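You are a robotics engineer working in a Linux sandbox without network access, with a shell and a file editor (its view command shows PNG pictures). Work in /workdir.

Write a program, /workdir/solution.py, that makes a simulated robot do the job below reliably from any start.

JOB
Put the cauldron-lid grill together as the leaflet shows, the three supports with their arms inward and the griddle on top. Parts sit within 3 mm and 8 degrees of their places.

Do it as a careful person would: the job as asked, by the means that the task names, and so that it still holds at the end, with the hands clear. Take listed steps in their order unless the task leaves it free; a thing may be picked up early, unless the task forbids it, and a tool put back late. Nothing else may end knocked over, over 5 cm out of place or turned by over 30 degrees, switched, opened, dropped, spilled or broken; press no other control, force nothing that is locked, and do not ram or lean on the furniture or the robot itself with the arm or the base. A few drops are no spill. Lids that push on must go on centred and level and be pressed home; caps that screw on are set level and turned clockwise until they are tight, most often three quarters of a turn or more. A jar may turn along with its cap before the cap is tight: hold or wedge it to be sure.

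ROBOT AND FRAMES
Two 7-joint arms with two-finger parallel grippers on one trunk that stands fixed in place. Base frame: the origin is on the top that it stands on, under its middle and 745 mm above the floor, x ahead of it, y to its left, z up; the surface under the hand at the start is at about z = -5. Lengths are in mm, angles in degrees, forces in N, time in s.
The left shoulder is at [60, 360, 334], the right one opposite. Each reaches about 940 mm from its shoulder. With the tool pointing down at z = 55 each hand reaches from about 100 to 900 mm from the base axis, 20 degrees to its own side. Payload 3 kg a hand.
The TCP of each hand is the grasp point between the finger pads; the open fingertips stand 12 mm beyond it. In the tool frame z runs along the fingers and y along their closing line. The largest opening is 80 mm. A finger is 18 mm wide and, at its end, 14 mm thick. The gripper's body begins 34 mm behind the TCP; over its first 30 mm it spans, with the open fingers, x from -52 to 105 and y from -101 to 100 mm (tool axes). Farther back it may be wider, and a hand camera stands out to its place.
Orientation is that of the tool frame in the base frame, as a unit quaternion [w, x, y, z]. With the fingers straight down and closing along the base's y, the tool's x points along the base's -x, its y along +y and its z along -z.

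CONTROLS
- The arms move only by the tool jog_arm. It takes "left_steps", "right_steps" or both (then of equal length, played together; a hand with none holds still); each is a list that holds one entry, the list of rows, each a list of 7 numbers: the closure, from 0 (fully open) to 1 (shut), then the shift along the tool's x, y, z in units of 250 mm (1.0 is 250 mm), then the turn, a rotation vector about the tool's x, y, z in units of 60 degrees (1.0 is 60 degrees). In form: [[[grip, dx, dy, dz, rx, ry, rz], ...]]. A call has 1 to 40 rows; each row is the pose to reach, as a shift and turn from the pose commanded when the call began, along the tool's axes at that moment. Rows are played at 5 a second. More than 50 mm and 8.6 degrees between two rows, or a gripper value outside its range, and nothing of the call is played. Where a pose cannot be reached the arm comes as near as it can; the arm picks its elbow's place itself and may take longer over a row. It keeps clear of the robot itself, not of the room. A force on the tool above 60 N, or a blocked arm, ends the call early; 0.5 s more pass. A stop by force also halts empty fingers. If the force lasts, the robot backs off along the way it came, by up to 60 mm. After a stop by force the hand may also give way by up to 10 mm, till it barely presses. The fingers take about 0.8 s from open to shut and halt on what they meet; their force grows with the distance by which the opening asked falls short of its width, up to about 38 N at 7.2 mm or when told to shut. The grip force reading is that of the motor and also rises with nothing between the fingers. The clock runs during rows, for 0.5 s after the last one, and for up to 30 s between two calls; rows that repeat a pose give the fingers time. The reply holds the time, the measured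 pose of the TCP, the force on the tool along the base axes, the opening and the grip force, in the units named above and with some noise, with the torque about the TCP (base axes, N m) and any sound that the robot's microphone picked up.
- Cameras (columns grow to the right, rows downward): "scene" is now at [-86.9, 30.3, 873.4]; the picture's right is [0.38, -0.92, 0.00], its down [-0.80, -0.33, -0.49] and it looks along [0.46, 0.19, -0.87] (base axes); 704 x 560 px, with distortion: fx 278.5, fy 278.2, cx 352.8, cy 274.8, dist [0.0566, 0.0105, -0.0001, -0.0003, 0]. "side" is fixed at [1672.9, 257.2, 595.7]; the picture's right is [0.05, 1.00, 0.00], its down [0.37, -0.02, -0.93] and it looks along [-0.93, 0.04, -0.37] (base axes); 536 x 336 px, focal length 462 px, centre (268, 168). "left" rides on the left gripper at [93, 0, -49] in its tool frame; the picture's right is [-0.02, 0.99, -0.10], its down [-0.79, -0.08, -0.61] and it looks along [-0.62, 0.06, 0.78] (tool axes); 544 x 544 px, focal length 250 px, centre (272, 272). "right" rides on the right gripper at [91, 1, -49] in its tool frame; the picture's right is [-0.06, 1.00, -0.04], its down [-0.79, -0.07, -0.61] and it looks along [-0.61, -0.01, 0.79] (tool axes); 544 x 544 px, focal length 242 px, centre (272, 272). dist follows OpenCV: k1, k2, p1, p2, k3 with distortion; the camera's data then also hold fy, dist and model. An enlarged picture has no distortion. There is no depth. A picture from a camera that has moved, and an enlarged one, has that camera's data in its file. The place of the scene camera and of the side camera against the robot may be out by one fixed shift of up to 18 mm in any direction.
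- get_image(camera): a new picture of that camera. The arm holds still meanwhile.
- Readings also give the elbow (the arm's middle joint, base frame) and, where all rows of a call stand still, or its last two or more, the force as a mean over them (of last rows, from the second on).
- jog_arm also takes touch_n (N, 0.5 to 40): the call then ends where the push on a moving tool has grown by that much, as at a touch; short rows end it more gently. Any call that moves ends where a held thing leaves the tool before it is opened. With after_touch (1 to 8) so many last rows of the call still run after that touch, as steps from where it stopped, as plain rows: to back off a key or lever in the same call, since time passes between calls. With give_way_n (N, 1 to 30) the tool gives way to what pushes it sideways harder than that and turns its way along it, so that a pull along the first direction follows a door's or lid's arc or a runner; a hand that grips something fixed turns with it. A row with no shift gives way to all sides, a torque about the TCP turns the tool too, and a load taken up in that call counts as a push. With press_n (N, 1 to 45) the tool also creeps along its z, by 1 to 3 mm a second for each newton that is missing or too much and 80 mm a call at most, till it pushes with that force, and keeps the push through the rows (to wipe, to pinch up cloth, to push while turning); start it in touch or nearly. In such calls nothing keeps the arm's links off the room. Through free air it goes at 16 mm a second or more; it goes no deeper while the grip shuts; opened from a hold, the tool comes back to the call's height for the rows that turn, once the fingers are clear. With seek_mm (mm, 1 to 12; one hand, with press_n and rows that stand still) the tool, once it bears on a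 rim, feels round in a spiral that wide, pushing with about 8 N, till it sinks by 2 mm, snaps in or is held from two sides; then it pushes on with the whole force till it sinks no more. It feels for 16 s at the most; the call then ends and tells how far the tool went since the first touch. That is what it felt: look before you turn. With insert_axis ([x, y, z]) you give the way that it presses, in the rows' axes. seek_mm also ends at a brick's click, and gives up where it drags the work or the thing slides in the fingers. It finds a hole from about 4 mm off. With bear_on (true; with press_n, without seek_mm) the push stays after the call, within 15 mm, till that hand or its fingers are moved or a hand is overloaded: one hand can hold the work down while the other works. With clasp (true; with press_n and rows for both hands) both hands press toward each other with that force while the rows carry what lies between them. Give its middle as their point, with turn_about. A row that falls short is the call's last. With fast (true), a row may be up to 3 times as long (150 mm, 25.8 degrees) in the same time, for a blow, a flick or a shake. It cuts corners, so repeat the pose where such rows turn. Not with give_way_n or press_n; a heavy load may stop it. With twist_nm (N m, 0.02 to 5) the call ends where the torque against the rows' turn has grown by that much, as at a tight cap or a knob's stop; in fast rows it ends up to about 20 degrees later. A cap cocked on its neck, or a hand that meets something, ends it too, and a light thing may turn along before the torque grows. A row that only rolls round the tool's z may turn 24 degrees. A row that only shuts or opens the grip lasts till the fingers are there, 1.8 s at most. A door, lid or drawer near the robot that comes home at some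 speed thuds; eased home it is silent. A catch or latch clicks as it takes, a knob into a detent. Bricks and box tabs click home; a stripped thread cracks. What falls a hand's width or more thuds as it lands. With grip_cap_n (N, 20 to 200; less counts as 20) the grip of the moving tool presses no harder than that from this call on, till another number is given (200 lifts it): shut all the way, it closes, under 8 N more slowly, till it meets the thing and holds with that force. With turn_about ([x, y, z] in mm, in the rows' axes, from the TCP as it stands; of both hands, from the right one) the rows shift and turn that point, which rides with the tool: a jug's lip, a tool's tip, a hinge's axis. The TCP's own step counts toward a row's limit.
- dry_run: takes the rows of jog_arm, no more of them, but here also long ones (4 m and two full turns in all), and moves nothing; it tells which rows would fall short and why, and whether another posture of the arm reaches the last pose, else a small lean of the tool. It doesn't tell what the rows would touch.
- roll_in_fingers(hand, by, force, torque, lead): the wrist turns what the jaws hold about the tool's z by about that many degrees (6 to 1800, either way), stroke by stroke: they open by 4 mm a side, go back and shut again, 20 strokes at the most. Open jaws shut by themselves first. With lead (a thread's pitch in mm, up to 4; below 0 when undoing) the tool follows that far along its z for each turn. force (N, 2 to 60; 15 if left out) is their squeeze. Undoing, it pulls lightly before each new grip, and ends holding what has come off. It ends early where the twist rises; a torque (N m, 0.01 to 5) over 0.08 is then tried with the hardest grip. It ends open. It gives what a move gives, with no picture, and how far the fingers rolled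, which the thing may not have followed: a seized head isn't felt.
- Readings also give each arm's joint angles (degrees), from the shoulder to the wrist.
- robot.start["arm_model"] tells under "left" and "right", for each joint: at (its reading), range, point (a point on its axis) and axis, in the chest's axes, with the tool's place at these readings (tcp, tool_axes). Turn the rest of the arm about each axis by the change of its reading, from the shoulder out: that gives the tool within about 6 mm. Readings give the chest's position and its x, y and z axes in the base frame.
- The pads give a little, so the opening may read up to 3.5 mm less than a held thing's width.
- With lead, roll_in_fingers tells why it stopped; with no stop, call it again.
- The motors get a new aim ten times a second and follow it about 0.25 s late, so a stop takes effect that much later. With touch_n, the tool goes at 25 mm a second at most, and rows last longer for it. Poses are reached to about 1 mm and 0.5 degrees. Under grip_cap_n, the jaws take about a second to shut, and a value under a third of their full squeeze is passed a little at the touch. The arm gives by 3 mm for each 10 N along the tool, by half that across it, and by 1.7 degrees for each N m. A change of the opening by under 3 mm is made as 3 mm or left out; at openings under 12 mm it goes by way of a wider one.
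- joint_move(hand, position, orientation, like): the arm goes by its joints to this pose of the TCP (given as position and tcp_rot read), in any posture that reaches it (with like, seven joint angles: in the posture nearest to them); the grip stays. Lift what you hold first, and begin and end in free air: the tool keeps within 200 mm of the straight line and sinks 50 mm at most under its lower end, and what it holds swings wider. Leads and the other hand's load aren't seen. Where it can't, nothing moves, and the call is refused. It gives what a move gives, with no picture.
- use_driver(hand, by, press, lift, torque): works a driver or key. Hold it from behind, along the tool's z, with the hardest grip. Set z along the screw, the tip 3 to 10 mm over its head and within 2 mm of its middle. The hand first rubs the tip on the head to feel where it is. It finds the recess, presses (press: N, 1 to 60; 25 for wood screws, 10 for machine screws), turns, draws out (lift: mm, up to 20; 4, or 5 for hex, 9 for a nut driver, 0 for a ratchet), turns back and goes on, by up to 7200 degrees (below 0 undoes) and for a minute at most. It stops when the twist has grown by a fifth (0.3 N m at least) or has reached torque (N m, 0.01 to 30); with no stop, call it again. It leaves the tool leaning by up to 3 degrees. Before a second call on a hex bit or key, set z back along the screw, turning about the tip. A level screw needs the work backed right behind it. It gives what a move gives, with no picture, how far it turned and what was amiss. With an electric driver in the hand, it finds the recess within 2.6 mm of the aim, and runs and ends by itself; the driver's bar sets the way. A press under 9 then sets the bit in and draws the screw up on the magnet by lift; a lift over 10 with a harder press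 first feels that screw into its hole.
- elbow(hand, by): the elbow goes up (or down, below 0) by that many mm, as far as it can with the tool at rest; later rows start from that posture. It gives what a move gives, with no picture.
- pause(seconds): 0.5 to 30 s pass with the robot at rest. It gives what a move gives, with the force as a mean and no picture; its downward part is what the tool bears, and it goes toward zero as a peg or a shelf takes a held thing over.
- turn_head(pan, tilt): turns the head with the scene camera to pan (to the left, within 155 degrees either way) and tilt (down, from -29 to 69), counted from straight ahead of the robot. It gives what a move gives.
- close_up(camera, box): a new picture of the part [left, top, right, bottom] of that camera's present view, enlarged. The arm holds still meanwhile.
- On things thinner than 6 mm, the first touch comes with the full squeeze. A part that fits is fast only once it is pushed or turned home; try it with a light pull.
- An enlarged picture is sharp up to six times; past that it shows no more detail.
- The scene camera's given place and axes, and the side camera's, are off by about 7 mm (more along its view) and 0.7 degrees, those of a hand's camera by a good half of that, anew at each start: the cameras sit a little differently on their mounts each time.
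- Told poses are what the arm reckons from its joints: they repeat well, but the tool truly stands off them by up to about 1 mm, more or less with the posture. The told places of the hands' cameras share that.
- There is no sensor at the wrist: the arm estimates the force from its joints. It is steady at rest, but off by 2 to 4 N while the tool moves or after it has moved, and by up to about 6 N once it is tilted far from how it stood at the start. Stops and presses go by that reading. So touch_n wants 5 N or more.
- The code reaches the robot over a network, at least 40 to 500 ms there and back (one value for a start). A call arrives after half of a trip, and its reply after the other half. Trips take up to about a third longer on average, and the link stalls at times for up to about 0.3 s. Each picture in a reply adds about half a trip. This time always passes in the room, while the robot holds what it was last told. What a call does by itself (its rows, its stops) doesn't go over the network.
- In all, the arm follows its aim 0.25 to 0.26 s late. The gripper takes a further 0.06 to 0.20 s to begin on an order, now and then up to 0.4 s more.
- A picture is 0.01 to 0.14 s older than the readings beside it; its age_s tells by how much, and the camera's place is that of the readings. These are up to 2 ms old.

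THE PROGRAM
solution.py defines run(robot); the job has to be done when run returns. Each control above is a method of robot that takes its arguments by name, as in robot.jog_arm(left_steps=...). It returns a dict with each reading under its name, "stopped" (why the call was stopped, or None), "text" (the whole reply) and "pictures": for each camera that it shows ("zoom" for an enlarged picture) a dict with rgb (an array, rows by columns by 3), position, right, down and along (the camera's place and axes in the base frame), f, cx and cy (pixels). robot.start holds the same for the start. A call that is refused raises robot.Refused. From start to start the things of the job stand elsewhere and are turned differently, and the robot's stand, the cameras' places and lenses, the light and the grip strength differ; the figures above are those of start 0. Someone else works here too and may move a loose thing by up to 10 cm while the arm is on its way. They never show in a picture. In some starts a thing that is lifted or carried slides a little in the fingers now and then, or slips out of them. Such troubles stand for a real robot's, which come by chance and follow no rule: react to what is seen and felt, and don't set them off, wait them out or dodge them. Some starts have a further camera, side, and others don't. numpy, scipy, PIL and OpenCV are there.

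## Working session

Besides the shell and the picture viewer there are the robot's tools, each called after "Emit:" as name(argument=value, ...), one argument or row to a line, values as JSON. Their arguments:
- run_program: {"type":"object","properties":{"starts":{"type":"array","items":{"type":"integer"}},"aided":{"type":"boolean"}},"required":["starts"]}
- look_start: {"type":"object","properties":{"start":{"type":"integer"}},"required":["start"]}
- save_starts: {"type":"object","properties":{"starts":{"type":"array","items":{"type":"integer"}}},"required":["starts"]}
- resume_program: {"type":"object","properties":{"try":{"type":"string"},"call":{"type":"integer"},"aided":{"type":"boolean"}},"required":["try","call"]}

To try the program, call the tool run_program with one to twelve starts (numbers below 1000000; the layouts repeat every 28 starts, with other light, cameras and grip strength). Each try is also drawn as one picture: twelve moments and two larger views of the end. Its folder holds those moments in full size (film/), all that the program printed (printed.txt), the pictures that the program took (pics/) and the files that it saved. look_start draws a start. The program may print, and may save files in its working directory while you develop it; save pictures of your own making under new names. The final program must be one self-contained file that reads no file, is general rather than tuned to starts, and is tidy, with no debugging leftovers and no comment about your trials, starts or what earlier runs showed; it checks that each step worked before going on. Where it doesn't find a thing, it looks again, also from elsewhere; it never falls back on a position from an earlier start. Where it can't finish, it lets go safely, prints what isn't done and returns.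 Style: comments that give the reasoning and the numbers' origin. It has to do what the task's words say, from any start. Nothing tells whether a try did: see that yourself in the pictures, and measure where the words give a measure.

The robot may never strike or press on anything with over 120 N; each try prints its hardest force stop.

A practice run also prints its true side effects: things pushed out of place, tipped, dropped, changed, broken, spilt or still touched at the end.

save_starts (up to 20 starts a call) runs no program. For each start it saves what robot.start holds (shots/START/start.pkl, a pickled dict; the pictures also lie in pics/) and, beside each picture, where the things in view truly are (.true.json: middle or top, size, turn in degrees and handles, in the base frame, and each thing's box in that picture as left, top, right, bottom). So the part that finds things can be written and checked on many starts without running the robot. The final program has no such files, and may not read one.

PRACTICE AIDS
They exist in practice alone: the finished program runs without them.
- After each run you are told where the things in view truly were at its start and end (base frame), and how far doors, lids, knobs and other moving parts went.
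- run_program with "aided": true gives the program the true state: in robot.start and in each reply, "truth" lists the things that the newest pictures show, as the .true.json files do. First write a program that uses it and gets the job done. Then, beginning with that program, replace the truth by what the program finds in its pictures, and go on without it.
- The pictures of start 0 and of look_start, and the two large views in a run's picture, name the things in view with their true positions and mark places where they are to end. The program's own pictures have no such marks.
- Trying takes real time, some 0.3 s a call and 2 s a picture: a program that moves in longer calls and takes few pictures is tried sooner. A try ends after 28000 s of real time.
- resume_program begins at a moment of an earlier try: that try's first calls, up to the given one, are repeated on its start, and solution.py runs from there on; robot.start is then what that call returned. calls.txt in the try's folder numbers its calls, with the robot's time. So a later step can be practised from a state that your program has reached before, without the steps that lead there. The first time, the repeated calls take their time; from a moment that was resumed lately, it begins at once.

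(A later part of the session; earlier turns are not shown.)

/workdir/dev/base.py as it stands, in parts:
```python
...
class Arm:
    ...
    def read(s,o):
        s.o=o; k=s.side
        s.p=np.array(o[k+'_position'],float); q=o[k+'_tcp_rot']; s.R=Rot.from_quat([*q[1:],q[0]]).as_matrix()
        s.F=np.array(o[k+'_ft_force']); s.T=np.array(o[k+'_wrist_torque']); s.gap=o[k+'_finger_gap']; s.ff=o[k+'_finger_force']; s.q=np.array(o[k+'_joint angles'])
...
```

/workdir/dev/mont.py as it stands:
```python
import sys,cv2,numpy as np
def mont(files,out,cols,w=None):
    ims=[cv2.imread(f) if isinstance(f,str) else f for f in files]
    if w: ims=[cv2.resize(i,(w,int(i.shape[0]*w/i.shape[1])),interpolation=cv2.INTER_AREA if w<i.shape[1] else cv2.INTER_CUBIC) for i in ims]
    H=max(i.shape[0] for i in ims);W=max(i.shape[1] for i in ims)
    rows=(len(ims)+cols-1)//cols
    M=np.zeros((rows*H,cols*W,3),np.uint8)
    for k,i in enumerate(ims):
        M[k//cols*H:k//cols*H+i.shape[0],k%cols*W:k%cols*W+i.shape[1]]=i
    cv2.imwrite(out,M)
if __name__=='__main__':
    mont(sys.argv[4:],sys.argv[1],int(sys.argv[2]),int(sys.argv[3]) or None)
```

Emit:
run_program(
  starts=[0],
  aided=true,
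)

```text
start 0: the program ran to its end; ended at 227 s after 130 calls; force stops 0; side effects: none; picture: runs/007_start0/film.png
truly, at the start (base frame, mm): grill body middle [425.0, 184.0, 40.0], turned 26.0 degrees; drip pan middle [240.0, 50.0, 17.0], turned -163.0 degrees; burner head middle [590.0, 319.0, 31.0], turned -103.0 degrees; flame ring middle [688.0, 266.0, 12.0], turned 143.0 degrees; burner cap middle [777.0, 342.0, 11.0], turned 14.0 degrees; lid support middle [87.0, 114.0, 55.0], turned 128.0 degrees; lid support middle [132.0, 150.0, 55.0], turned 128.0 degrees; lid support middle [176.0, 185.0, 55.0], turned 128.0 degrees; cauldron lid griddle middle [593.0, 474.0, 32.0], turned 85.0 degrees; grill leaflet middle [395.0, 565.0, 121.0], turned 34.0 degrees; burner parts board middle [619.0, 360.0, 0.0], turned 34.0 degrees
truly, at the end (base frame, mm): grill body middle [425.0, 184.0, 40.0], turned 26.0 degrees; drip pan middle [240.0, 49.0, 17.0], turned -162.0 degrees; burner head middle [590.0, 319.0, 31.0], turned -105.0 degrees; flame ring middle [687.0, 266.0, 12.0], turned 144.0 degrees; burner cap middle [782.0, 346.0, 9.0], turned 9.0 degrees; lid support middle [87.0, 114.0, 55.0], turned 128.0 degrees; lid support middle [132.0, 150.0, 55.0], turned 128.0 degrees; lid support middle [176.0, 184.0, 55.0], turned 128.0 degrees; cauldron lid griddle middle [593.0, 474.0, 32.0], turned 81.0 degrees; grill parts board middle [189.0, 78.0, 9.0], turned 38.0 degrees; burner parts board middle [619.0, 360.0, 0.0], turned 34.0 degrees
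ap 12.4 37.6 q [ 66.5  25.8  11.9 123.9  -9.8  31.2 -42.4] None []
right t 198.6 p [168.1 194.5 130.2] err [-0.51  0.04  0.2 ] [-0.05 -0.1  -0.05] F [-0.4 -0.6 -1.2] T [-0.12 -0.04 -0.12] gap 12.4 37.7 q [ 65.2  20.8  13.6 124.2  -8.   35.8 -43.6] None []
right t 200.3 p [168.8 193.8 310. ] err [ 0.19 -0.66  0.  ] [-0.05 -0.1  -0.05] F [-1.9 -1.2 -0.6] T [ 0.11 -0.06 -0.02] gap 12.4 38.4 q [ 61.8   4.3  17.4 116.8  -1.3  59.2 -48.3] None []
right t 204.9 p [520.   -0.4 334.8] err [ 0.  -0.4 -0.2] [ 0.    0.   -0.23] F [-0.8 -0.6 -1. ] T [ 0.   -0.04  0.12] gap 12.4 37.8 q [ 39.4   6.1  -1.5 110.4   0.1  63.5  37.7] None []
right t 208.3 p [520.1  -0.6 334.8] err [ 0.1 -0.6 -0.2] [-0.02  0.16 -0.21] F [-0.5 -2.4 -0.4] T [ 0.19 -0.04  0.01] gap 12.4 37.7 q [ 41.4   6.1  -3.6 110.5   0.6  63.5 112.3] None []
right t 211.7 p [520.   -0.4 334.7] err [ 0.  -0.4 -0.3] [-0.23 -0.23  0.23] F [-1.  -0.3  0. ] T [ 0.07 -0.23  0.02] gap 12.4 38.0 q [ 37.4   5.9   0.6 110.7  -0.1  63.1  38.3] None []
right t 214.0 p [520.8  -0.4 349.8] err [ 0.8 -0.4 -0.2] [-0.17 -0.07 -0.14] F [-0.5 -2.  -1.7] T [ 0.14 -0.15 -0.2 ] gap 12.4 37.9 q [ 33.2  -1.8  -1.  124.4  42.9  45.6   4.4] None []
right t 215.7 p [519.9   0.2 334.9] err [-0.1  0.2 -0.1] [-0.23  0.   -0.23] F [-1.9 -1.9  0.5] T [ 0.31 -0.24  0.03] gap 12.4 37.5 q [ 36.1   6.    2.  110.5  -0.1  63.3  38. ] None []
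right t 219.9 p [168.4 194.3 309.8] err [-0.21 -0.16 -0.2 ] [ 0.16 -0.2   0.21] F [ 0.3 -0.3 -2.1] T [ 0.12  0.   -0.09] gap 12.4 37.8 q [ 54.5   4.4  24.9 117.   -2.1  58.9 -47.4] None []
right t 221.5 p [168.4 194.2 119.8] err [-0.21 -0.26 -0.2 ] [ 0.16 -0.2   0.21] F [-1.1 -1.3  0.2] T [ 0.07 -0.13 -0.02] gap 12.4 38.1 q [ 60.   22.6  18.5 124.2 -12.3  34.6 -40.4] None []
right t 223.3 p [168.  194.3  90.5] err [-0.61 -0.16  0.5 ] [ 0.16 -0.2   0.21] F [-1.2  0.   1.1] T [0.14 0.08 0.14] gap 12.4 37.9 q [ 61.   26.4  17.3 123.8 -14.5  31.5 -38.9] None []
right t 224.4 p [168.1 194.4  90.4] err [-0.51 -0.06  0.4 ] [ 0.16 -0.2   0.21] F [-1.2 -0.2  2.5] T [0.18 0.01 0.16] gap 32.4 0.0 q [ 61.   26.4  17.2 123.8 -14.5  31.4 -38.9] None []
right t 225.4 p [169.2 194.3 139.7] err [ 0.59 -0.16 -0.3 ] [ 0.16 -0.2   0.21] F [-0.7 -2.5  0.2] T [ 0.14 -0.11  0.  ] gap 32.4 0.1 q [ 58.8  20.3  20.  124.2 -11.2  37.  -41.2] None []
right t 227.2 p [168.9 194.2 310.3] err [ 0.29 -0.26  0.3 ] [ 0.16 -0.2   0.21] F [-1.3 -1.7  0.1] T [ 0.1  -0.11 -0.05] gap 32.4 0.1 q [ 55.1   4.4  24.2 116.9  -2.   58.9 -47.5] None []
```

```bash
cd /workdir; grep -v "None" runs/007_start0/printed.txt | cut -c1-260; python3 - <<'E'
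import sys; sys.path.insert(0,'dev')
from mont import *
import pickle
D=pickle.load(open('runs/007_start0/data.pkl','rb'))
print([(i,d['name'],d['hgap']) for i,d in enumerate(D)])
print([t for t in D[-1]['truth'] if 'board' in t['name']])
g=(255*(np.arange(256)/255)**0.6).astype(np.uint8)
mont([g[d['pic']['rgb'][::-1,::-1,::-1]] for i,d in enumerate(D) if i not in (2,6,10,14,18,23)],'dev/m.png',7,280)
E
```

```text
reached [589.6 319.2  26.6]
left t 40.8 p [589.5 318.6  28.1] err [-0.5 -0.4  1.1] [-0.03  0.11  0.06] F [ 0.9  0.  -0.8] T [0.02 0.09 0.2 ] gap 55.2 37.4 q [  2.1  30.3   2.  129.   -2.7  20.9  40.3] stopped in row 3 (left hand): the force on the tool changed by as much as was asked; th
reached [687.7 266.   18.6]
reached [778.7 343.3  17.9]
reached [593.  473.9  53. ]
left t 144.4 p [593.2 474.4  57.7] err [0.2 0.4 4.7] [-0.11  0.02 -0.08] F [ 1.  -0.9 -2.9] T [0.27 0.08 0.24] gap 27.9 38.2 q [ -7.3  27.5  -4.3 127.3   4.4  25.2 -35.1] stopped in row 3 (left hand): the force on the tool changed by as much as was asked; the 
reached [240.   50.   22.3]
reached [168.2 194.2  90.2]
[(0, 'head held', 55.4), (1, 'head', 55.4), (2, 'head', 55.4), (3, 'head', 55.4), (4, 'ring held', 51.8), (5, 'ring', 51.8), (6, 'ring', 51.8), (7, 'ring', 51.8), (8, 'cap held', 57.4), (9, 'cap', 57.4), (10, 'cap', 57.4), (11, 'cap', 57.4), (12, 'griddle held', 28.2), (13, 'griddle', 28.1), (14, 'griddle', 28.1), (15, 'griddle', 27.8), (16, 'pan held', 34.2), (17, 'pan', 34.2), (18, 'pan', 34.2), (19, 'pan', 34.2), (20, 'support held', 12.4), (21, 'support', 12.4), (22, 'support', 12.4), (23, 'support', 12.4), (24, 'support', 12.4), (25, 'support', 12.4), (26, 'support', 12.4)]
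[{'name': 'burner parts board', 'centre': [619.0, 360.0, 0.0], 'size': [230.0, 299.0, 10.0], 'yaw': 34.0, 'tilt': 0, 'foot_top_z': [-5.0, 5.0]}]
```

View /workdir/dev/m.png

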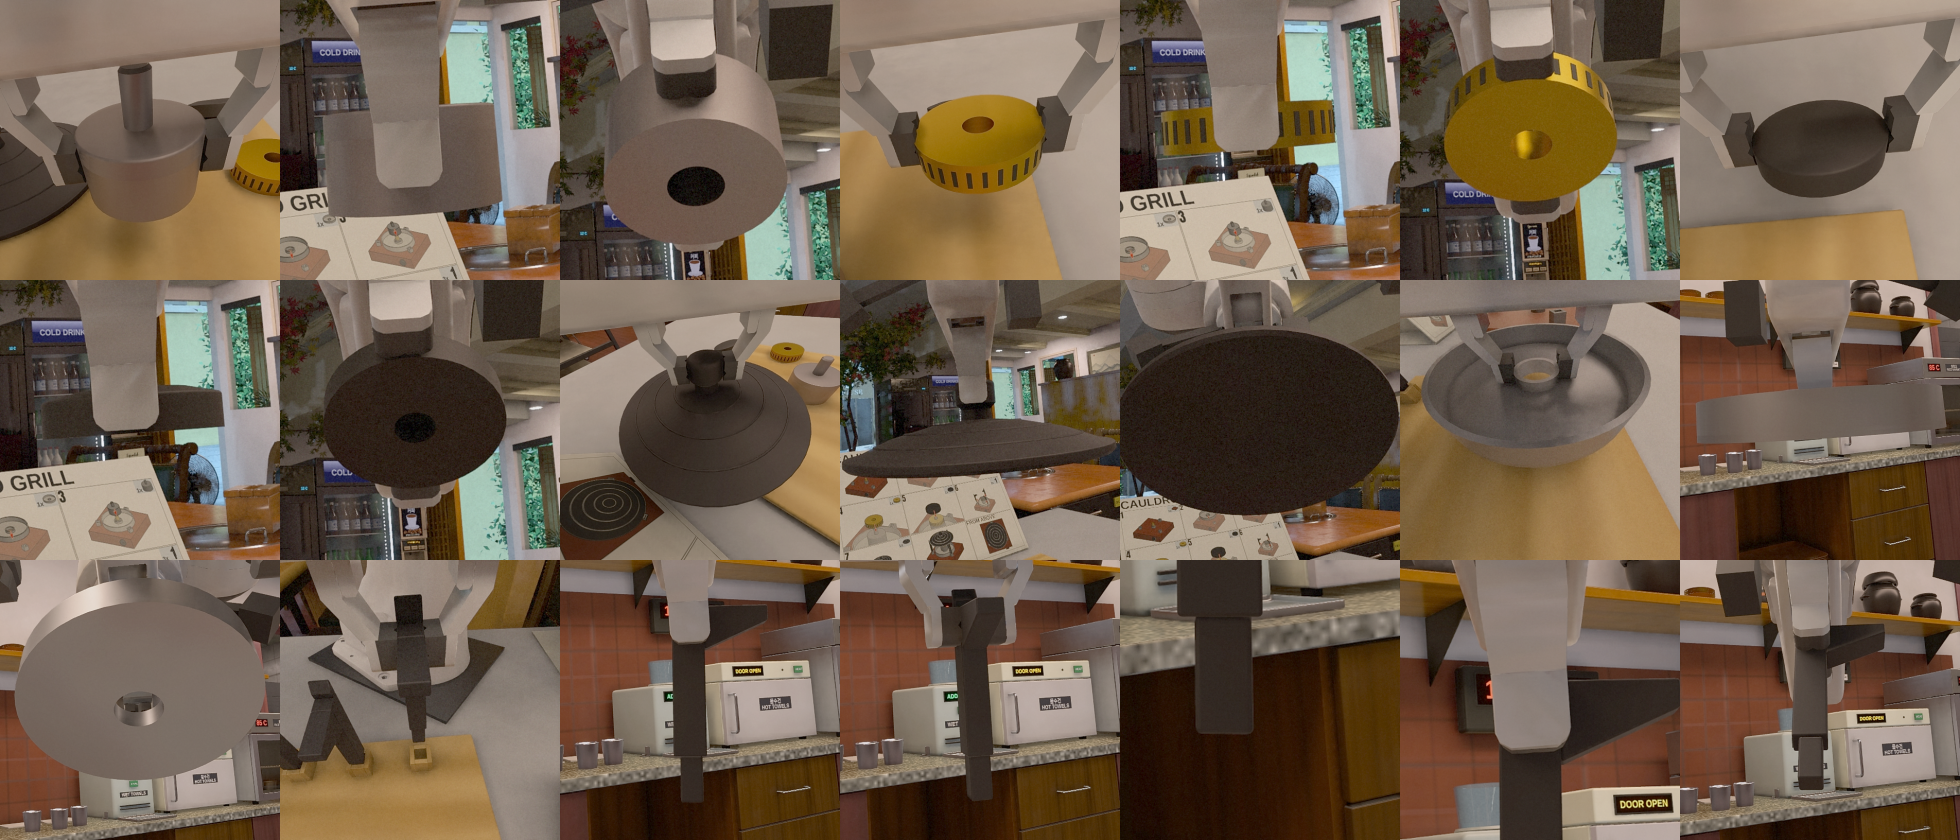

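```bash
cd /workdir
mkdir -p src; cat > src/10_geom.py <<'E'
import itertools

import cv2
import numpy as np
from scipy.spatial import ConvexHull
from scipy.spatial.transform import Rotation

# ------------------------------------------------------------------ frames
# Poses are 4 x 4 matrices; lengths are in mm and angles in degrees.

UP = np.array([0.0, 0.0, 1.0])
norm = np.linalg.norm
inv = np.linalg.inv


def unit(v):
    v = np.asarray(v, float)
    return v / np.maximum(norm(v, axis=-1, keepdims=True), 1e-9)


def turn_matrix(v):
    return Rotation.from_rotvec(np.asarray(v, float), degrees=True).as_matrix()


def turn_vector(m):
    return Rotation.from_matrix(m[..., :3, :3]).as_rotvec(degrees=True)


def pose(at=(0, 0, 0), turn=(0, 0, 0)):
    """A pose from a place and a rotation vector or matrix."""
    m = np.eye(4)
    m[:3, :3] = turn[:3, :3] if np.ndim(turn) == 2 else turn_matrix(turn)
    m[:3, 3] = at
    return m


def apply(m, points):
    return np.asarray(points) @ m[:3, :3].T + m[:3, 3]


def moved(m, shift=(0, 0, 0), turn=(0, 0, 0)):
    """The pose shifted, and turned about its own origin, along the outer frame's axes."""
    return pose(m[:3, 3] + shift, turn_matrix(turn) @ m[:3, :3])


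def heading(v):
    return np.degrees(np.arctan2(v[1], v[0]))


def angle_between(a, b):
    return np.degrees(np.arccos(np.clip(unit(a) @ unit(b), -1, 1)))


def spread(a, b, step):
    """Points about a step apart between a and b, clear of both ends."""
    a, b = np.asarray(a, float), np.asarray(b, float)
    n = max(1, round(norm(b - a) / step))
    return a + np.outer((np.arange(n) + 0.5) / n, b - a)


E
cat > src/20_solid.py <<'E'
# ------------------------------------------------------------------ solids
# Each solid tells its edges as seen from an eye (points and their directions),
# which points it hides from that eye, and how far points are from its surface.

class Lathe:
    """A closed profile of (radius, height) corners, turned about z."""

    def __init__(self, profile, creases):
        self.a = np.array(profile, float)
        self.b = np.roll(self.a, -1, 0)
        self.creases = creases  # the corners that show as circles

    def edges(self, eye, step):
        found = []
        for r, z in self.a[list(self.creases)]:
            t = np.linspace(0, 2 * np.pi, int(np.clip(2 * np.pi * r / step, 16, 160)), False)
            c, s = np.cos(t), np.sin(t)
            found.append(np.c_[r * c, r * s, z + 0 * t, -s, c, 0 * t])
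        away = np.hypot(*eye[:2])
        for (r, z0), (r1, z1) in zip(self.a, self.b):
            if r == r1 and z1 > z0 + 3 and r < away:  # an outer wall has two outlines
                for side in (-1, 1):
                    t = np.arctan2(eye[1], eye[0]) + side * np.arccos(r / away)
                    x, y = r * np.cos(t), r * np.sin(t)
                    found.append(spread([x, y, z0, *UP], [x, y, z1, *UP], step))
        return np.vstack(found)

    def hides(self, eye, points):
        ray = unit(eye - points)
        rise = np.where(abs(ray[:, 2:]) < 1e-4, 1e-4, ray[:, 2:])
        (r, z), (dr, dz) = self.a.T, (self.b - self.a).T
        # The ray meets a profile side at the fraction u of it: a quadratic in u.
        t0, dt = (z - points[:, 2:]) / rise, dz / rise
        x, y = points[:, :1] + t0 * ray[:, :1], points[:, 1:2] + t0 * ray[:, 1:2]
        dx, dy = dt * ray[:, :1], dt * ray[:, 1:2]
        a, b, c = dx * dx + dy * dy - dr * dr + 1e-12, x * dx + y * dy - r * dr, x * x + y * y - r * r
        root = b * b - a * c
        hidden = np.zeros(len(points), bool)
        for sign in (-1, 1):
            u = (sign * np.sqrt(abs(root)) - b) / a
            hidden |= ((root > 0) & (u >= 0) & (u <= 1) & (t0 + u * dt > 0.4)).any(1)
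        return hidden

    def distance(self, points):
        p = np.c_[np.hypot(points[:, 0], points[:, 1]), points[:, 2]][:, None] - self.a
        side = self.b - self.a
        u = np.clip((p * side).sum(2) / (side * side).sum(1), 0, 1)
        level = p[..., 1] / (side[:, 1] + 1e-9)
        inside = ((level >= 0) & (level < 1) & (level * side[:, 0] > p[..., 0])).sum(1) % 2
        return norm(p - u[..., None] * side, axis=2).min(1) * (1 - 2 * inside)


class Block:
    """A convex outline of (x, z) corners with a width along y, put at a pose."""

    def __init__(self, outline, width, at=np.eye(4), shows=True):
        near, far = (apply(at, [(x, y, z) for x, z in outline]) for y in (-width / 2, width / 2))
        self.lines = [*zip(near, np.roll(near, 1, 0)), *zip(far, np.roll(far, 1, 0)),
                      *zip(near, far)] if shows else []
        self.faces = np.unique(ConvexHull(np.vstack([near, far])).equations.round(6), axis=0)

    def edges(self, eye, step):
        return line_edges(self.lines, step)

    def hides(self, eye, points):
        out = points @ self.faces[:, :3].T + self.faces[:, 3] + 0.03
        rate = unit(eye - points) @ self.faces[:, :3].T + 1e-9
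        t = -out / rate
        return np.where(rate < 0, t, 0).max(1) < np.where(rate > 0, t, 1e9).min(1)

    def distance(self, points):
        out = points @ self.faces[:, :3].T + self.faces[:, 3]
        return out.max(1)


def box(x0, x1, z0, z1):
    return [(x0, z0), (x1, z0), (x1, z1), (x0, z1)]


def line_edges(lines, step):
    found = [spread([*a, *unit(b - a)], [*b, *unit(b - a)], max(step, norm(b - a) / 40))
             for a, b in lines]
    return np.vstack([np.zeros((0, 6)), *found])


class Shape:
    """Solids, and further straight lines that show on them."""

    def __init__(self, solids, lines=()):
        self.solids, self.lines = solids, lines

    def edges(self, eye, step):
        return np.vstack([line_edges(self.lines, step), *(s.edges(eye, step) for s in self.solids)])

    def hides(self, eye, points):
        return np.any([s.hides(eye, points) for s in self.solids], 0)

    def distance(self, points):
        return np.min([s.distance(points) for s in self.solids], 0)


E
cat > dev/geo0.py <<'E'
# quick natural-feature calibration of both hand cameras in run 006, and orthographic sections
import sys,pickle; sys.path.insert(0,'/workdir/dev')
exec(open('/workdir/src/10_geom.py').read()); exec(open('/workdir/src/20_solid.py').read())
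from mont import mont
np.set_printoptions(precision=2,suppress=True,linewidth=200)
D6=pickle.load(open('/workdir/runs/006_start0/data.pkl','rb')); D7=pickle.load(open('/workdir/runs/007_start0/data.pkl','rb'))
def cam(p): return pose(p['position'],np.array([p['right'],p['down'],p['along']]).T)
def prj(p,X,C=None):
    c=apply(inv(cam(p) if C is None else C),X); return c[...,:2]/c[...,2:]*p['f']+[p['cx']-.5,p['cy']-.5]
G=(255*(np.arange(256)/255)**0.5).astype(np.uint8)
def section(p,o,a,b,ra,rb,res,grid=10,C=None):
    A,B=np.meshgrid(np.arange(ra[0],ra[1],res),np.arange(rb[1],rb[0],-res))
    uv=prj(p,o+A[...,None]*a+B[...,None]*b,C).astype(np.float32)
    im=G[cv2.remap(p['rgb'][...,::-1],uv[...,0],uv[...,1],cv2.INTER_LINEAR)]; ov=im.copy()
    for x in np.arange(np.ceil(ra[0]/grid)*grid,ra[1],grid):
        u=int((x-ra[0])/res); ov[:,u]=(255,255,0); cv2.putText(im,str(int(x)),(u+2,12),0,0.4,(0,255,255))
    for x in np.arange(np.ceil(rb[0]/grid+.01)*grid,rb[1],grid):
        u=int((rb[1]-x)/res); ov[u]=(255,255,0); cv2.putText(im,str(int(x)),(2,u-2),0,0.4,(0,255,255))
    return cv2.addWeighted(im,.75,ov,.25,0)
if __name__=='__main__':
    import json
    X=np.array([1.,0,0])
    ims=[section(D7[21]['pic'],D7[21]['hp']+[0,6,0],X,UP,(-50,30),(-100,20),0.2),section(D7[13]['pic'],D7[13]['hp'],X,UP,(-20,100),(-80,40),0.2)]
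    def load(n):
        p={k:np.array(v) for k,v in json.load(open(n+'.json')).items()}; p['rgb']=cv2.imread(n+'.png')[...,::-1]; return p
    p=load('/workdir/runs/003_start0/pics/012_zoom'); d=turn_matrix([0,0,128])@X
    ims.append(section(p,np.array([176,185,5.])+turn_matrix([0,0,38])@X*6,d,UP,(-40,40),(-10,110),0.2))
    p=load('/workdir/runs/003_start0/pics/004_zoom')
    ims.append(section(p,np.array([423,187.5,-5.]),np.array([0,1.,0]),UP,(-90,30),(10,130),0.2))
    cv2.imwrite('/workdir/dev/m.png',np.hstack(ims))
E
python3 dev/geo0.py
```

```text
(no output)
```

View /workdir/dev/m.png

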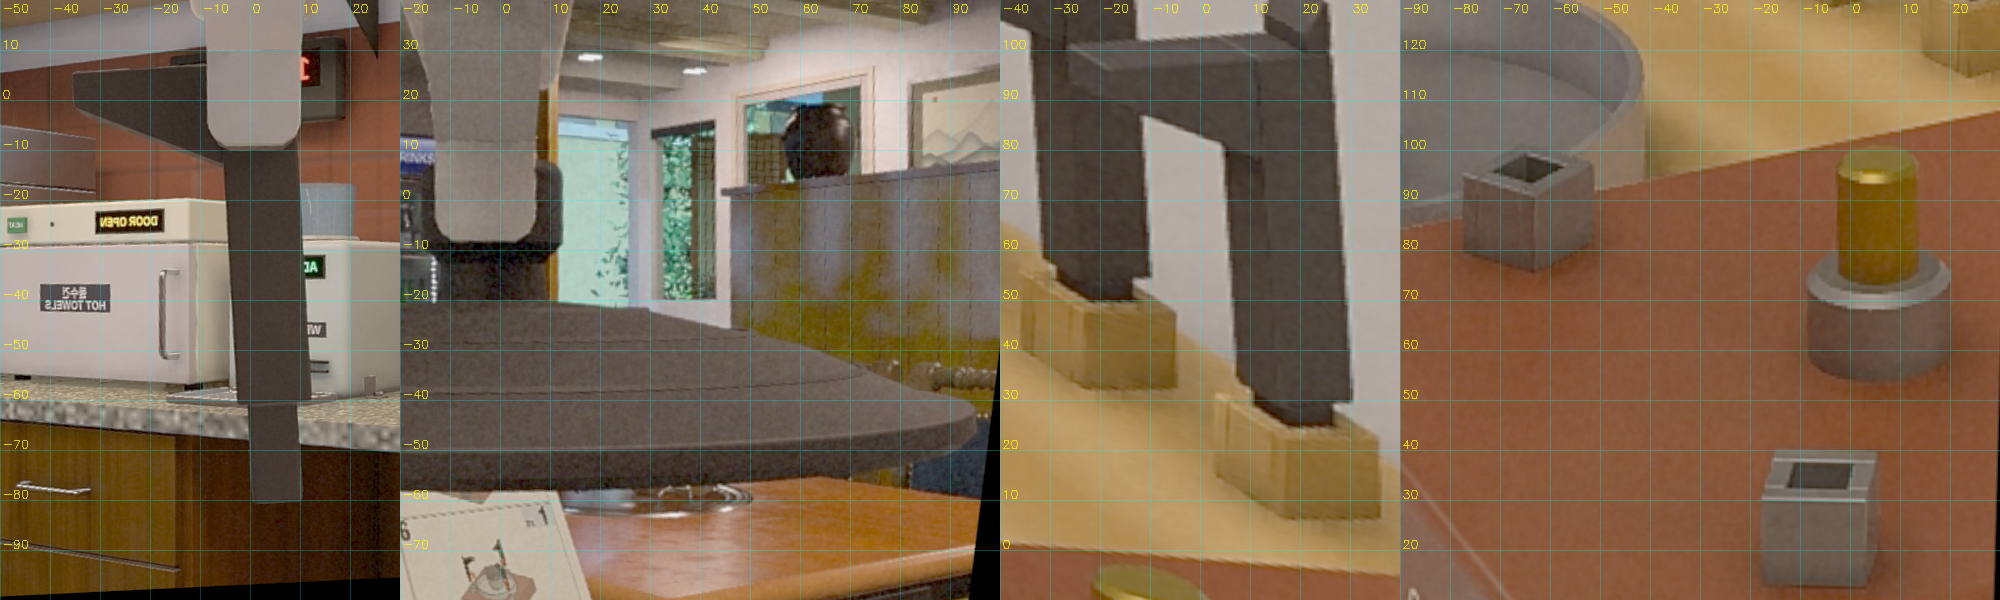

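```bash
cd /workdir; cat > src/40_vision.py <<'E'
# ------------------------------------------------------------------ fitting shapes to pictures

class View:
    """A picture with its pinhole camera. Colours are kept as logarithms, so that an
    edge counts by its relative contrast, in bright and in dim light alike."""

    def __init__(self, rgb, camera, f, centre):
        self.rgb, self.camera, self.f, self.centre = rgb, camera, f, np.asarray(centre, float)
        self.size = np.array(rgb.shape[1::-1])
        self.image = np.log(cv2.GaussianBlur(rgb.astype(np.float32), (0, 0), 0.8) + 20)
        self.tool = None  # the pose of the hand that carries the camera
        self.screens = []  # (shape, pose) of whatever may stand in the way

    @classmethod
    def of(cls, picture):
        axes = np.array([picture["right"], picture["down"], picture["along"]]).T
        camera = pose(picture["position"], Rotation.from_matrix(axes).as_matrix())
        # The told centre counts from the picture's corner, arrays from a pixel's middle.
        return cls(picture["rgb"], camera, picture["f"], [picture["cx"] - 0.5, picture["cy"] - 0.5])

    def pixels(self, seen):
        return seen[..., :2] / np.maximum(seen[..., 2:], 1.0) * self.f + self.centre

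    def project(self, points):
        return self.pixels(apply(inv(self.camera), points))

    def contains(self, pixels, margin=3):
        return ((pixels > margin) & (pixels < self.size - 1 - margin)).all(-1)

    def colours(self, pixels):
        pixels = pixels.astype(np.float32)
        return cv2.remap(self.image, pixels, None, cv2.INTER_LINEAR, borderMode=cv2.BORDER_REPLICATE)

    def shows(self, points):
        """Which points of the base frame lie in the picture with no screen before them."""
        free = self.contains(self.project(points))
        for shape, at in self.screens:
            back = inv(at)
            free[free] = ~shape.hides(apply(back, self.camera[:3, 3]), apply(back, points[free]))
        return free

    def edges(self, shape, at, step):
        """The shape's visible edge points, their pixels, and the edges' normals there."""
        seen = inv(self.camera) @ at
        eye = inv(seen)[:3, 3]
        edges = shape.edges(eye, step)
        edges = edges[~shape.hides(eye, edges[:, :3])]
        edges = edges[self.shows(apply(at, edges[:, :3]))]
        pixels = self.pixels(apply(seen, edges[:, :3]))
        along = unit(self.pixels(apply(seen, edges[:, :3] + 0.1 * edges[:, 3:])) - pixels)
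        return edges[:, :3], pixels, along[:, ::-1] * [1, -1]

    def match(self, pixels, normals, width):
        """How far along its normal each point's edge lies, and how sure that is (0 to 1).

        Every step of colour nearby votes, by its contrast and by its nearness."""
        stride = max(1.0, width / 6)
        reach = np.ceil(2.5 * width / stride) + 3
        s = np.arange(-reach, reach + 1) * stride
        line = pixels[:, None] + s[:, None] * normals[:, None]
        along = (normals[:, ::-1] * [1, -1])[:, None]
        strips = [self.colours(line + d * along) for d in (-4, -2, 0, 2, 4)]
        colour = np.mean(strips, 0)
        across = norm(colour[:, 2:] - colour[:, :-2], axis=2)
        oblique = norm(strips[3] - strips[1], axis=2)[:, 2:-2]
        before, peak, after = across[:, :-2], across[:, 1:-1], across[:, 2:]
        top = (peak > before) & (peak >= after)
        at = s[2:-2] + stride * top * (after - before) / np.maximum(2 * (2 * peak - before - after), 1e-6)
        grain = np.quantile(across, 0.3)
        contrast = top * np.maximum(peak - 0.5 * oblique - grain, 0)
        vote = contrast ** 2 / (contrast ** 2 + (0.04 + 2 * grain) ** 2) * np.exp(-0.5 * (at / width) ** 2)
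        share = (vote * contrast ** 0.25) ** 3 + 1e-12
        return (share * at).sum(1) / share.sum(1), vote.max(1)


def fit(sights, doubt, widths):
    """Least-squares fit of shapes' edges to pictures.

    Each sight is (view, shape, place), where place(x) gives the shape's pose for the
    unknowns x; doubt is how far each unknown may be from zero. The band in which edges
    are sought narrows through widths (mm). Returns x and the share of edges found."""
    doubt = np.asarray(doubt, float)
    x, found = np.zeros(len(doubt)), []
    for width in widths:
        lhs, rhs, found = np.diag(doubt ** -2.0), -x / doubt ** 2, []
        for view, shape, place in sights:
            at = place(x)
            points, pixels, normals = view.edges(shape, at, 2.0)
            if len(points) < 8:
                continue
            per_mm = view.f / max(np.median(apply(inv(view.camera) @ at, points)[:, 2]), 50)
            band = max(width * per_mm, 1.0)
            offset, sure = view.match(pixels, normals, band)
            rates = np.array([((view.project(apply(place(x + d), points)) - pixels) * normals).sum(1)
                              for d in np.diag(doubt * 1e-3)]).T / (doubt * 1e-3)
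            # Neighbouring points err together, so each counts for less than its band says.
            weight = sure / (2 * band) ** 2
            lhs += rates.T @ (rates * weight[:, None])
            rhs += rates.T @ (weight * offset)
            found.append(sure)
        x = x + np.linalg.solve(lhs, rhs)
    return x, float(np.concatenate(found).mean()) if found else 0.0


E
cat > dev/geo1.py <<'E'
exec(open('/workdir/dev/geo0.py').read().split("if __name__")[0]); exec(open('/workdir/src/40_vision.py').read())
def overlay(v,items,step=1.0,mag=1):
    im=G[v.rgb[...,::-1]].copy()
    if mag!=1: im=cv2.resize(im,None,fx=mag,fy=mag,interpolation=cv2.INTER_CUBIC)
    for sh,at in items:
        P,px,n=v.edges(sh,at,step)
        if len(P)==0: continue
        per=v.f/np.median(apply(inv(v.camera)@at,P)[:,2])
        o,w=v.match(px,n,max(1,.3*per))
        for p,s in zip(px,w): cv2.circle(im,tuple(np.round(((p+.5)*mag-.5)*16).astype(int).tolist()),14,(0,255,0) if s>.4 else (255,0,255),-1,cv2.LINE_AA,4)
    return im
def gfit(views,make,g0,gd,place,doubt,widths):
    """fit geometry params too. make(g)->shape; place(x,i)->pose in view i"""
    keys=list(gd); g=dict(g0); doubt=np.r_[doubt,[gd[k] for k in keys]]; n=len(doubt)-len(keys); x=np.zeros(len(doubt))
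    for w in widths:
        g={**g0,**{k:g0[k]+x[n+j] for j,k in enumerate(keys)}}; sh=make(g); shs=[make({**g,k:g[k]+1e-5}) for k in keys]
        A=np.diag(doubt**-2.); b=-x/doubt**2; F=[];R=[]
        for i,v in enumerate(views):
            at=place(x[:n],i); eye=inv(inv(v.camera)@at)[:3,3]; E=sh.edges(eye,1.5001)
            ok=~sh.hides(eye,E[:,:3])&v.shows(apply(at,E[:,:3])); E=E[ok]; P=E[:,:3]
            px=v.project(apply(at,P)); nr=unit(v.project(apply(at,P+.1*E[:,3:]))-px)[:,::-1]*[1,-1]
            per=v.f/np.median(apply(inv(v.camera)@at,P)[:,2]); band=max(w*per,1); o,s=v.match(px,nr,band)
            J=[((v.project(apply(place(x[:n]+d,i),P))-px)*nr).sum(1)/1e-5 for d in np.eye(n)*1e-5]
            for s2 in shs:
                E2=s2.edges(eye,1.5001)
                J.append(((v.project(apply(at,E2[ok,:3]))-px)*nr).sum(1)/1e-5 if len(E2)==len(ok) else 0*o)
            J=np.array(J).T; W=s/(2*band)**2; A+=J.T@(J*W[:,None]); b+=J.T@(W*o); F.append(s.mean()); R.append(np.sqrt((s*o*o).sum()/s.sum())/per)
        x+=np.linalg.solve(A,b)
    sd=np.sqrt(np.diag(inv(A)))
    print('found',np.array(F),'rms',np.array(R)); print({k:(round(float(g0[k]+x[n+j]),2),round(float(sd[n+j]),2)) for j,k in enumerate(keys)})
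    return x[:n],{**g0,**{k:g0[k]+x[n+j] for j,k in enumerate(keys)}}
def mkbody(g):
    so=[Block(box(-g['hx'],g['hx'],-g['th'],0),2*g['hy'],pose([g['ox'],g['oy'],0]),shows=False),
        Lathe([(0,0),(g['cr'],0),(g['cr'],g['ch0']),(g['cr1'],g['ch']),(g['pr'],g['ch']),(g['pr'],g['ph0']),(g['pr1'],g['ph']),(0,g['ph'])],(1,2,3,4,5,6))]
    c=[np.array([g['ox']+a*g['hx'],g['oy']+b*g['hy'],g['dz']]) for a,b in((1,1),(1,-1),(-1,-1),(-1,1))]; L=list(zip(c,np.roll(c,1,0)))
    for k in range(3):
        at=pose(turn=[0,0,90+120*k])@pose([g['sr'],0,0])
        so.append(Block(box(-g['so'],g['so'],0,g['sh']),2*g['so2'],at))
        c=apply(at,[(a*g['si'],b*g['si2'],g['sh']) for a,b in((1,1),(1,-1),(-1,-1),(-1,1))]); L+=list(zip(c,np.roll(c,1,0)))
    return Shape(so,L)
if __name__=='__main__':
    g0=dict(hx=103,hy=103,th=45,dz=-.5,ox=0,oy=0,cr=14.3,ch0=13.5,cr1=12.3,ch=15.5,pr=8,ph0=37,pr1=7,ph=38,sr=96,so=10.1,so2=10.1,si=5.6,si2=5.6,sh=15.5)
    B0=pose([423.2,187.6,47],[0,0,26]); ims=[]; CAL={}
    for side,ids,ids2 in (('left',[0,5,10,15],range(20)),('right',range(46,51),range(46,51))):
        V=[View.of(D6[i]['pic']) for i in ids]
        def place(x,i,V=V): return V[i].camera@inv(pose(x[4:7],x[7:10]))@inv(V[i].camera)@moved(B0,x[:3],[0,0,x[3]])
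        x,f=fit([(v,mkbody(g0),lambda x,i=i:place(x,i)) for i,v in enumerate(V)],[2,2,2,2,4,4,4,.5,.5,.5],[5,4,3,3,2,2,1.5,1]); print(x,f)
        V=[View.of(D6[i]['pic']) for i in ids2]; x0=x
        x,g=gfit(V,mkbody,g0,{k:2 for k in g0 if k!='th'},lambda x,i:place(x+x0,i,V),[2,2,2,2,4,4,4,.5,.5,.5],[2,1.5,1,1,.7,.5,.5,.3,.3,.3,.2,.2]); x=x+x0; print(x)
        CAL[side]=pose(x[4:7],x[7:10])
        if side=='left': ims=[overlay(V[i],[(mkbody(g),place(x,i,V))]) for i in (5,6,8)]
    pickle.dump(CAL,open('/workdir/dev/cal0.pkl','wb'))
    mont(ims,'/workdir/dev/m.png',3)
E
time python3 dev/geo1.py
```

```text
[  1.17  -0.13  -0.26   0.21   0.38  -4.96 -10.32  -0.97   0.01   0.01] 0.49891190423028475
found [0.61 0.68 0.57 0.67 0.66 0.54 0.6  0.5  0.51 0.54 0.56 0.61 0.43 0.61 0.61 0.62 0.75 0.53 0.7  0.61] rms [0.2  0.1  0.09 0.1  0.09 0.25 0.14 0.16 0.14 0.15 0.26 0.14 0.16 0.1  0.11 0.2  0.07 0.12 0.11 0.1 ]
{'hx': (104.12, 0.92), 'hy': (102.98, 1.56), 'dz': (-0.53, 1.89), 'ox': (-0.11, 0.07), 'oy': (-0.02, 1.56), 'cr': (14.51, 0.13), 'ch0': (14.4, 0.18), 'cr1': (12.46, 0.12), 'ch': (16.68, 0.19), 'pr': (8.22, 0.08), 'ph0': (36.98, 0.35), 'pr1': (7.09, 0.07), 'ph': (38.54, 0.36), 'sr': (93.72, 0.83), 'so': (7.74, 0.07), 'so2': (9.73, 0.09), 'si': (7.72, 0.08), 'si2': (5.75, 0.06), 'sh': (16.5, 0.17)}
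[ 1.27 -0.03  0.12  0.16  0.77 -1.32 -8.67 -0.12 -0.08  0.07]
[ 0.28  0.6  -0.05  0.48 -2.25 -4.38 -6.9  -0.5   0.06 -0.02] 0.4838520961261567
found [0.51 0.55 0.6  0.51 0.59] rms [0.23 0.23 0.19 0.2  0.19]
{'hx': (104.15, 0.96), 'hy': (102.65, 1.49), 'dz': (-0.25, 0.37), 'ox': (-0.68, 0.15), 'oy': (0.35, 1.49), 'cr': (14.65, 0.16), 'ch0': (14.28, 0.3), 'cr1': (12.55, 0.17), 'ch': (16.88, 0.32), 'pr': (8.12, 0.11), 'ph0': (36.99, 0.45), 'pr1': (8.05, 0.15), 'ph': (36.96, 0.46), 'sr': (94.59, 0.87), 'so': (7.79, 0.09), 'so2': (9.91, 0.11), 'si': (7.76, 0.11), 'si2': (5.6, 0.1), 'sh': (16.23, 0.26)}
[ 0.29  0.46 -0.12  0.29 -2.02 -1.04 -7.6   0.22 -0.04  0.18]
real	0m11.047s
user	0m10.972s
sys	0m0.197s
```

View /workdir/dev/m.png

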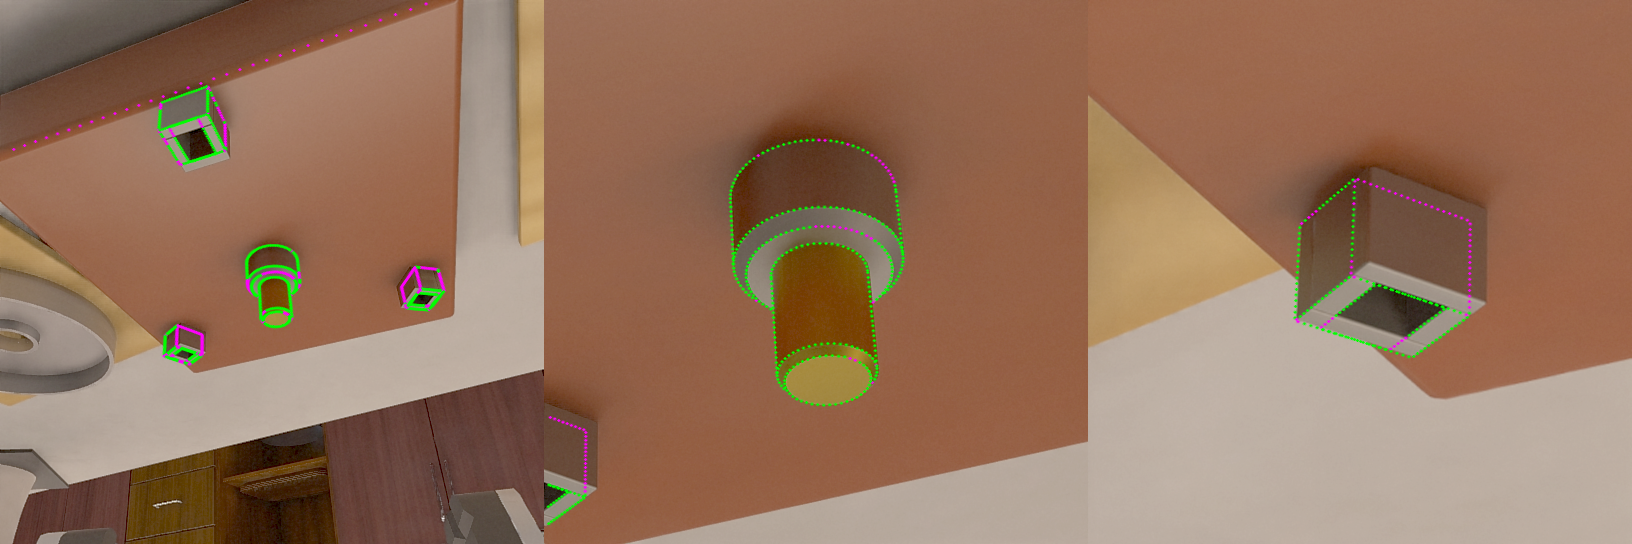

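```bash
cd /workdir; sed -i "s/sr=96,so=10.1,so2=10.1/sr=90.5,so=9.7,so2=9.7/; s/hx=103,hy=103,th=45,dz=-.5/hx=102.6,hy=102.6,th=45,dz=-.9/; s/if k!='th'/if k not in ('th','hx','hy','ox','oy')/; s/sh=15.5/sh=16.2/" dev/geo1.py; python3 dev/geo1.py; cat > dev/geo2.py <<'E'
exec(open('/workdir/dev/geo1.py').read().split("if __name__==")[0])
CAL=pickle.load(open('/workdir/dev/cal0.pkl','rb'))
def vw(d):
    v=View.of(d['pic']); v.camera=v.camera@CAL[d['side']]; v.tool=pose(d['p'],d['R']); return v
def mkhead(g): return Shape([Lathe([(0,0),(g['r'],0),(g['r'],g['h']),(g['pr'],g['h']),(g['pr'],g['ph']),(0,g['ph'])],(1,2,3,4))])
def mkring(g): return Shape([Lathe([(g['pr'],0),(g['r'],0),(g['r'],g['h']),(g['pr'],g['h'])],(0,1,2,3))])
def mkcap(g): return Shape([Lathe([(0,0),(g['r'],0),(g['r'],g['h']),(0,g['h'])],(1,2))])
def mkpan(g): return Shape([Lathe([(g['ri'],0),(g['r'],0),(g['r'],g['h']),(g['rw'],g['h']),(g['rw'],g['f']),(g['ro'],g['f']),(g['ro'],g['ch']),(g['ri'],g['ch'])],(0,1,2,3,5,6,7))])
def mkgrid(g): return Shape([Lathe([(0,0),(g['r'],0),(g['r'],g['h']),(g['r1'],g['h1']),(g['r2'],g['h2']),(g['r3'],g['h3']),(g['rn'],g['hn']),(g['rn'],g['k0']),(g['rk'],g['k0']),(g['rk'],g['k1']),(0,g['k1'])],(1,2,3,4,5,8,9))])
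def mksup(g): return Shape([Block(box(-g['p'],g['p'],0,g['ph']),2*g['p']),Block(box(g['x0'],g['x1'],g['ph'],g['h']),g['w']),
    Block([(g['x0'],g['h']),(g['xt'],g['h']),(g['xt'],g['zt']),(g['x0'],g['za'])],g['wa']),
    Block([(g['x1'],g['h']),(g['x1'],g['top']),(g['xl1'],g['top']),(g['xl'],g['zl']),(g['xl'],g['h'])],g['w'])])
if __name__=='__main__':
    ims=[]
    for mk,g0,ids,c,t in ((mkhead,dict(r=27.8,h=31,pr=5.8,ph=51),(20,21,22),(590,319,5),[0,0,0]),(mkring,dict(r=27.8,h=13.4,pr=6.4),(23,24,25),(688,266,5),[0,0,0]),
        (mkcap,dict(r=29.5,h=14),(26,27,28),(775,341,4.5),turn_matrix([0,0,34])@[0,19,0]),
        (mkpan,dict(r=72.5,h=22.5,rw=69,f=3.4,ro=18,ri=15,ch=11),range(37,42),(240,50,5),[0,0,0]),
        (mkgrid,dict(r=92,h=5,r1=72,h1=14,r2=51,h2=22,r3=29,h3=27,rn=11,hn=28,k0=38,rk=14.5,k1=53),(29,30,31),(593,474,5),[0,0,0])):
        V=[vw(D6[i]) for i in ids]; P0=pose(c,t); place=lambda x,i: moved(P0,x[:3],[*x[3:5],0]); db=[2,2,.5,.3,.3] if mk!=mkcap else [2,2,2,3,3]
        x0,f=fit([(v,mk(g0),lambda x:place(x,0)) for v in V],db,[2,2,1.5,1,1]); P0=place(x0,0)
        x,g=gfit(V,mk,g0,{k:2 for k in g0},place,db,[2,1.5,1.5,1,1,.7,.5,.5,.3,.3,.3,.2,.2][0 if mk==mkgrid else 3:]); print(mk.__name__,place(x,0)[:3,3],turn_vector(place(x,0)))
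        ims.append(overlay(V[1],[(mk(g),place(x,0))],2))
    for i in (32,34,36):
        v=vw(D6[i]); T=v.tool; y=D6[i]['gap']/2; print(D6[i]['gap'],(inv(T)@v.camera)[:3,3])
        ims.append(section(D6[i]['pic'],apply(T,[8.8,y,0]),T[:3,1],T[:3,2],(-20,34.4),(-34.4,20),0.1,5,v.camera))
    mont(ims,'/workdir/dev/m.png',4,470)
E
python3 dev/geo2.py
```

```text
[ 1.23 -0.15  0.1   0.24  0.21 -1.81 -5.08 -0.04 -0.02  0.01] 0.720009802106786
found [0.66 0.7  0.74 0.72 0.75 0.62 0.64 0.56 0.56 0.62 0.62 0.62 0.52 0.71 0.72 0.67 0.75 0.69 0.76 0.67] rms [0.2  0.1  0.09 0.12 0.1  0.25 0.15 0.15 0.14 0.13 0.24 0.14 0.15 0.12 0.11 0.17 0.07 0.1  0.11 0.12]
{'dz': (-2.25, 0.75), 'cr': (14.3, 0.03), 'ch0': (14.24, 0.11), 'cr1': (12.28, 0.04), 'ch': (16.5, 0.11), 'pr': (8.1, 0.03), 'ph0': (36.52, 0.13), 'pr1': (6.98, 0.04), 'ph': (38.07, 0.11), 'sr': (90.41, 0.05), 'so': (9.61, 0.02), 'so2': (9.6, 0.02), 'si': (5.68, 0.03), 'si2': (5.68, 0.03), 'sh': (16.25, 0.07)}
[ 1.26 -0.1   0.13  0.23  0.33 -1.86 -4.83 -0.05 -0.05  0.02]
[ 0.32  0.36 -0.09  0.32 -2.03 -2.72 -2.23  0.1  -0.01  0.14] 0.6578292547553645
found [0.53 0.53 0.54 0.5  0.55] rms [0.26 0.32 0.33 0.27 0.29]
{'dz': (-0.67, 0.24), 'cr': (14.41, 0.08), 'ch0': (14.05, 0.27), 'cr1': (13.47, 0.17), 'ch': (17.06, 0.28), 'pr': (8.04, 0.08), 'ph0': (36.51, 0.3), 'pr1': (7.95, 0.13), 'ph': (36.48, 0.3), 'sr': (91.22, 0.08), 'so': (9.81, 0.05), 'so2': (9.75, 0.05), 'si': (5.57, 0.08), 'si2': (5.52, 0.08), 'sh': (15.99, 0.19)}
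[ 0.34  0.43  0.16  0.24 -2.17 -2.48 -4.36  0.02 -0.    0.23]
found [0.6  0.61 0.59] rms [0.12 0.12 0.13]
{'r': (27.37, 0.03), 'h': (31.12, 0.15), 'pr': (6.1, 0.04), 'ph': (50.61, 0.17)}
mkhead [590.87 318.78   5.78] [-0.13 -0.   -0.  ]
found [0.79 0.79 0.77] rms [0.06 0.09 0.11]
{'r': (27.58, 0.02), 'h': (13.33, 0.11), 'pr': (6.66, 0.05)}
mkring [688.86 265.44   6.34] [ 0.05 -0.08  0.  ]
found [0.8  0.76 0.76] rms [0.09 0.08 0.09]
{'r': (29.03, 0.03), 'h': (11.09, 0.09)}
mkcap [776.25 340.42   5.41] [-10.89  15.79  -0.03]
found [0.24 0.22 0.26 0.23 0.23] rms [0.32 0.29 0.27 0.29 0.29]
{'r': (72.97, 0.04), 'h': (22.63, 0.22), 'rw': (70.79, 0.07), 'f': (4.58, 0.36), 'ro': (18.0, 0.1), 'ri': (15.13, 0.08), 'ch': (11.05, 0.24)}
mkpan [239.79  51.44   5.93] [ 0.24  1.02 -0.  ]
found [0.64 0.58 0.62] rms [0.19 0.21 0.21]
{'r': (90.97, 0.04), 'h': (6.85, 0.35), 'r1': (72.02, 0.05), 'h1': (13.32, 0.34), 'r2': (51.43, 0.05), 'h2': (19.93, 0.34), 'r3': (31.25, 0.06), 'h3': (23.96, 0.34), 'rn': (10.84, 0.71), 'hn': (28.0, 2.0), 'k0': (37.91, 0.44), 'rk': (13.99, 0.1), 'k1': (53.92, 0.41)}
mkgrid [594.23 474.49   5.24] [ 0.05 -0.25  0.  ]
80.0 [ 96.64   0.95 -52.88]
31.9 [ 96.54   0.95 -52.98]
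0.0 [ 96.54   0.95 -52.98]
```

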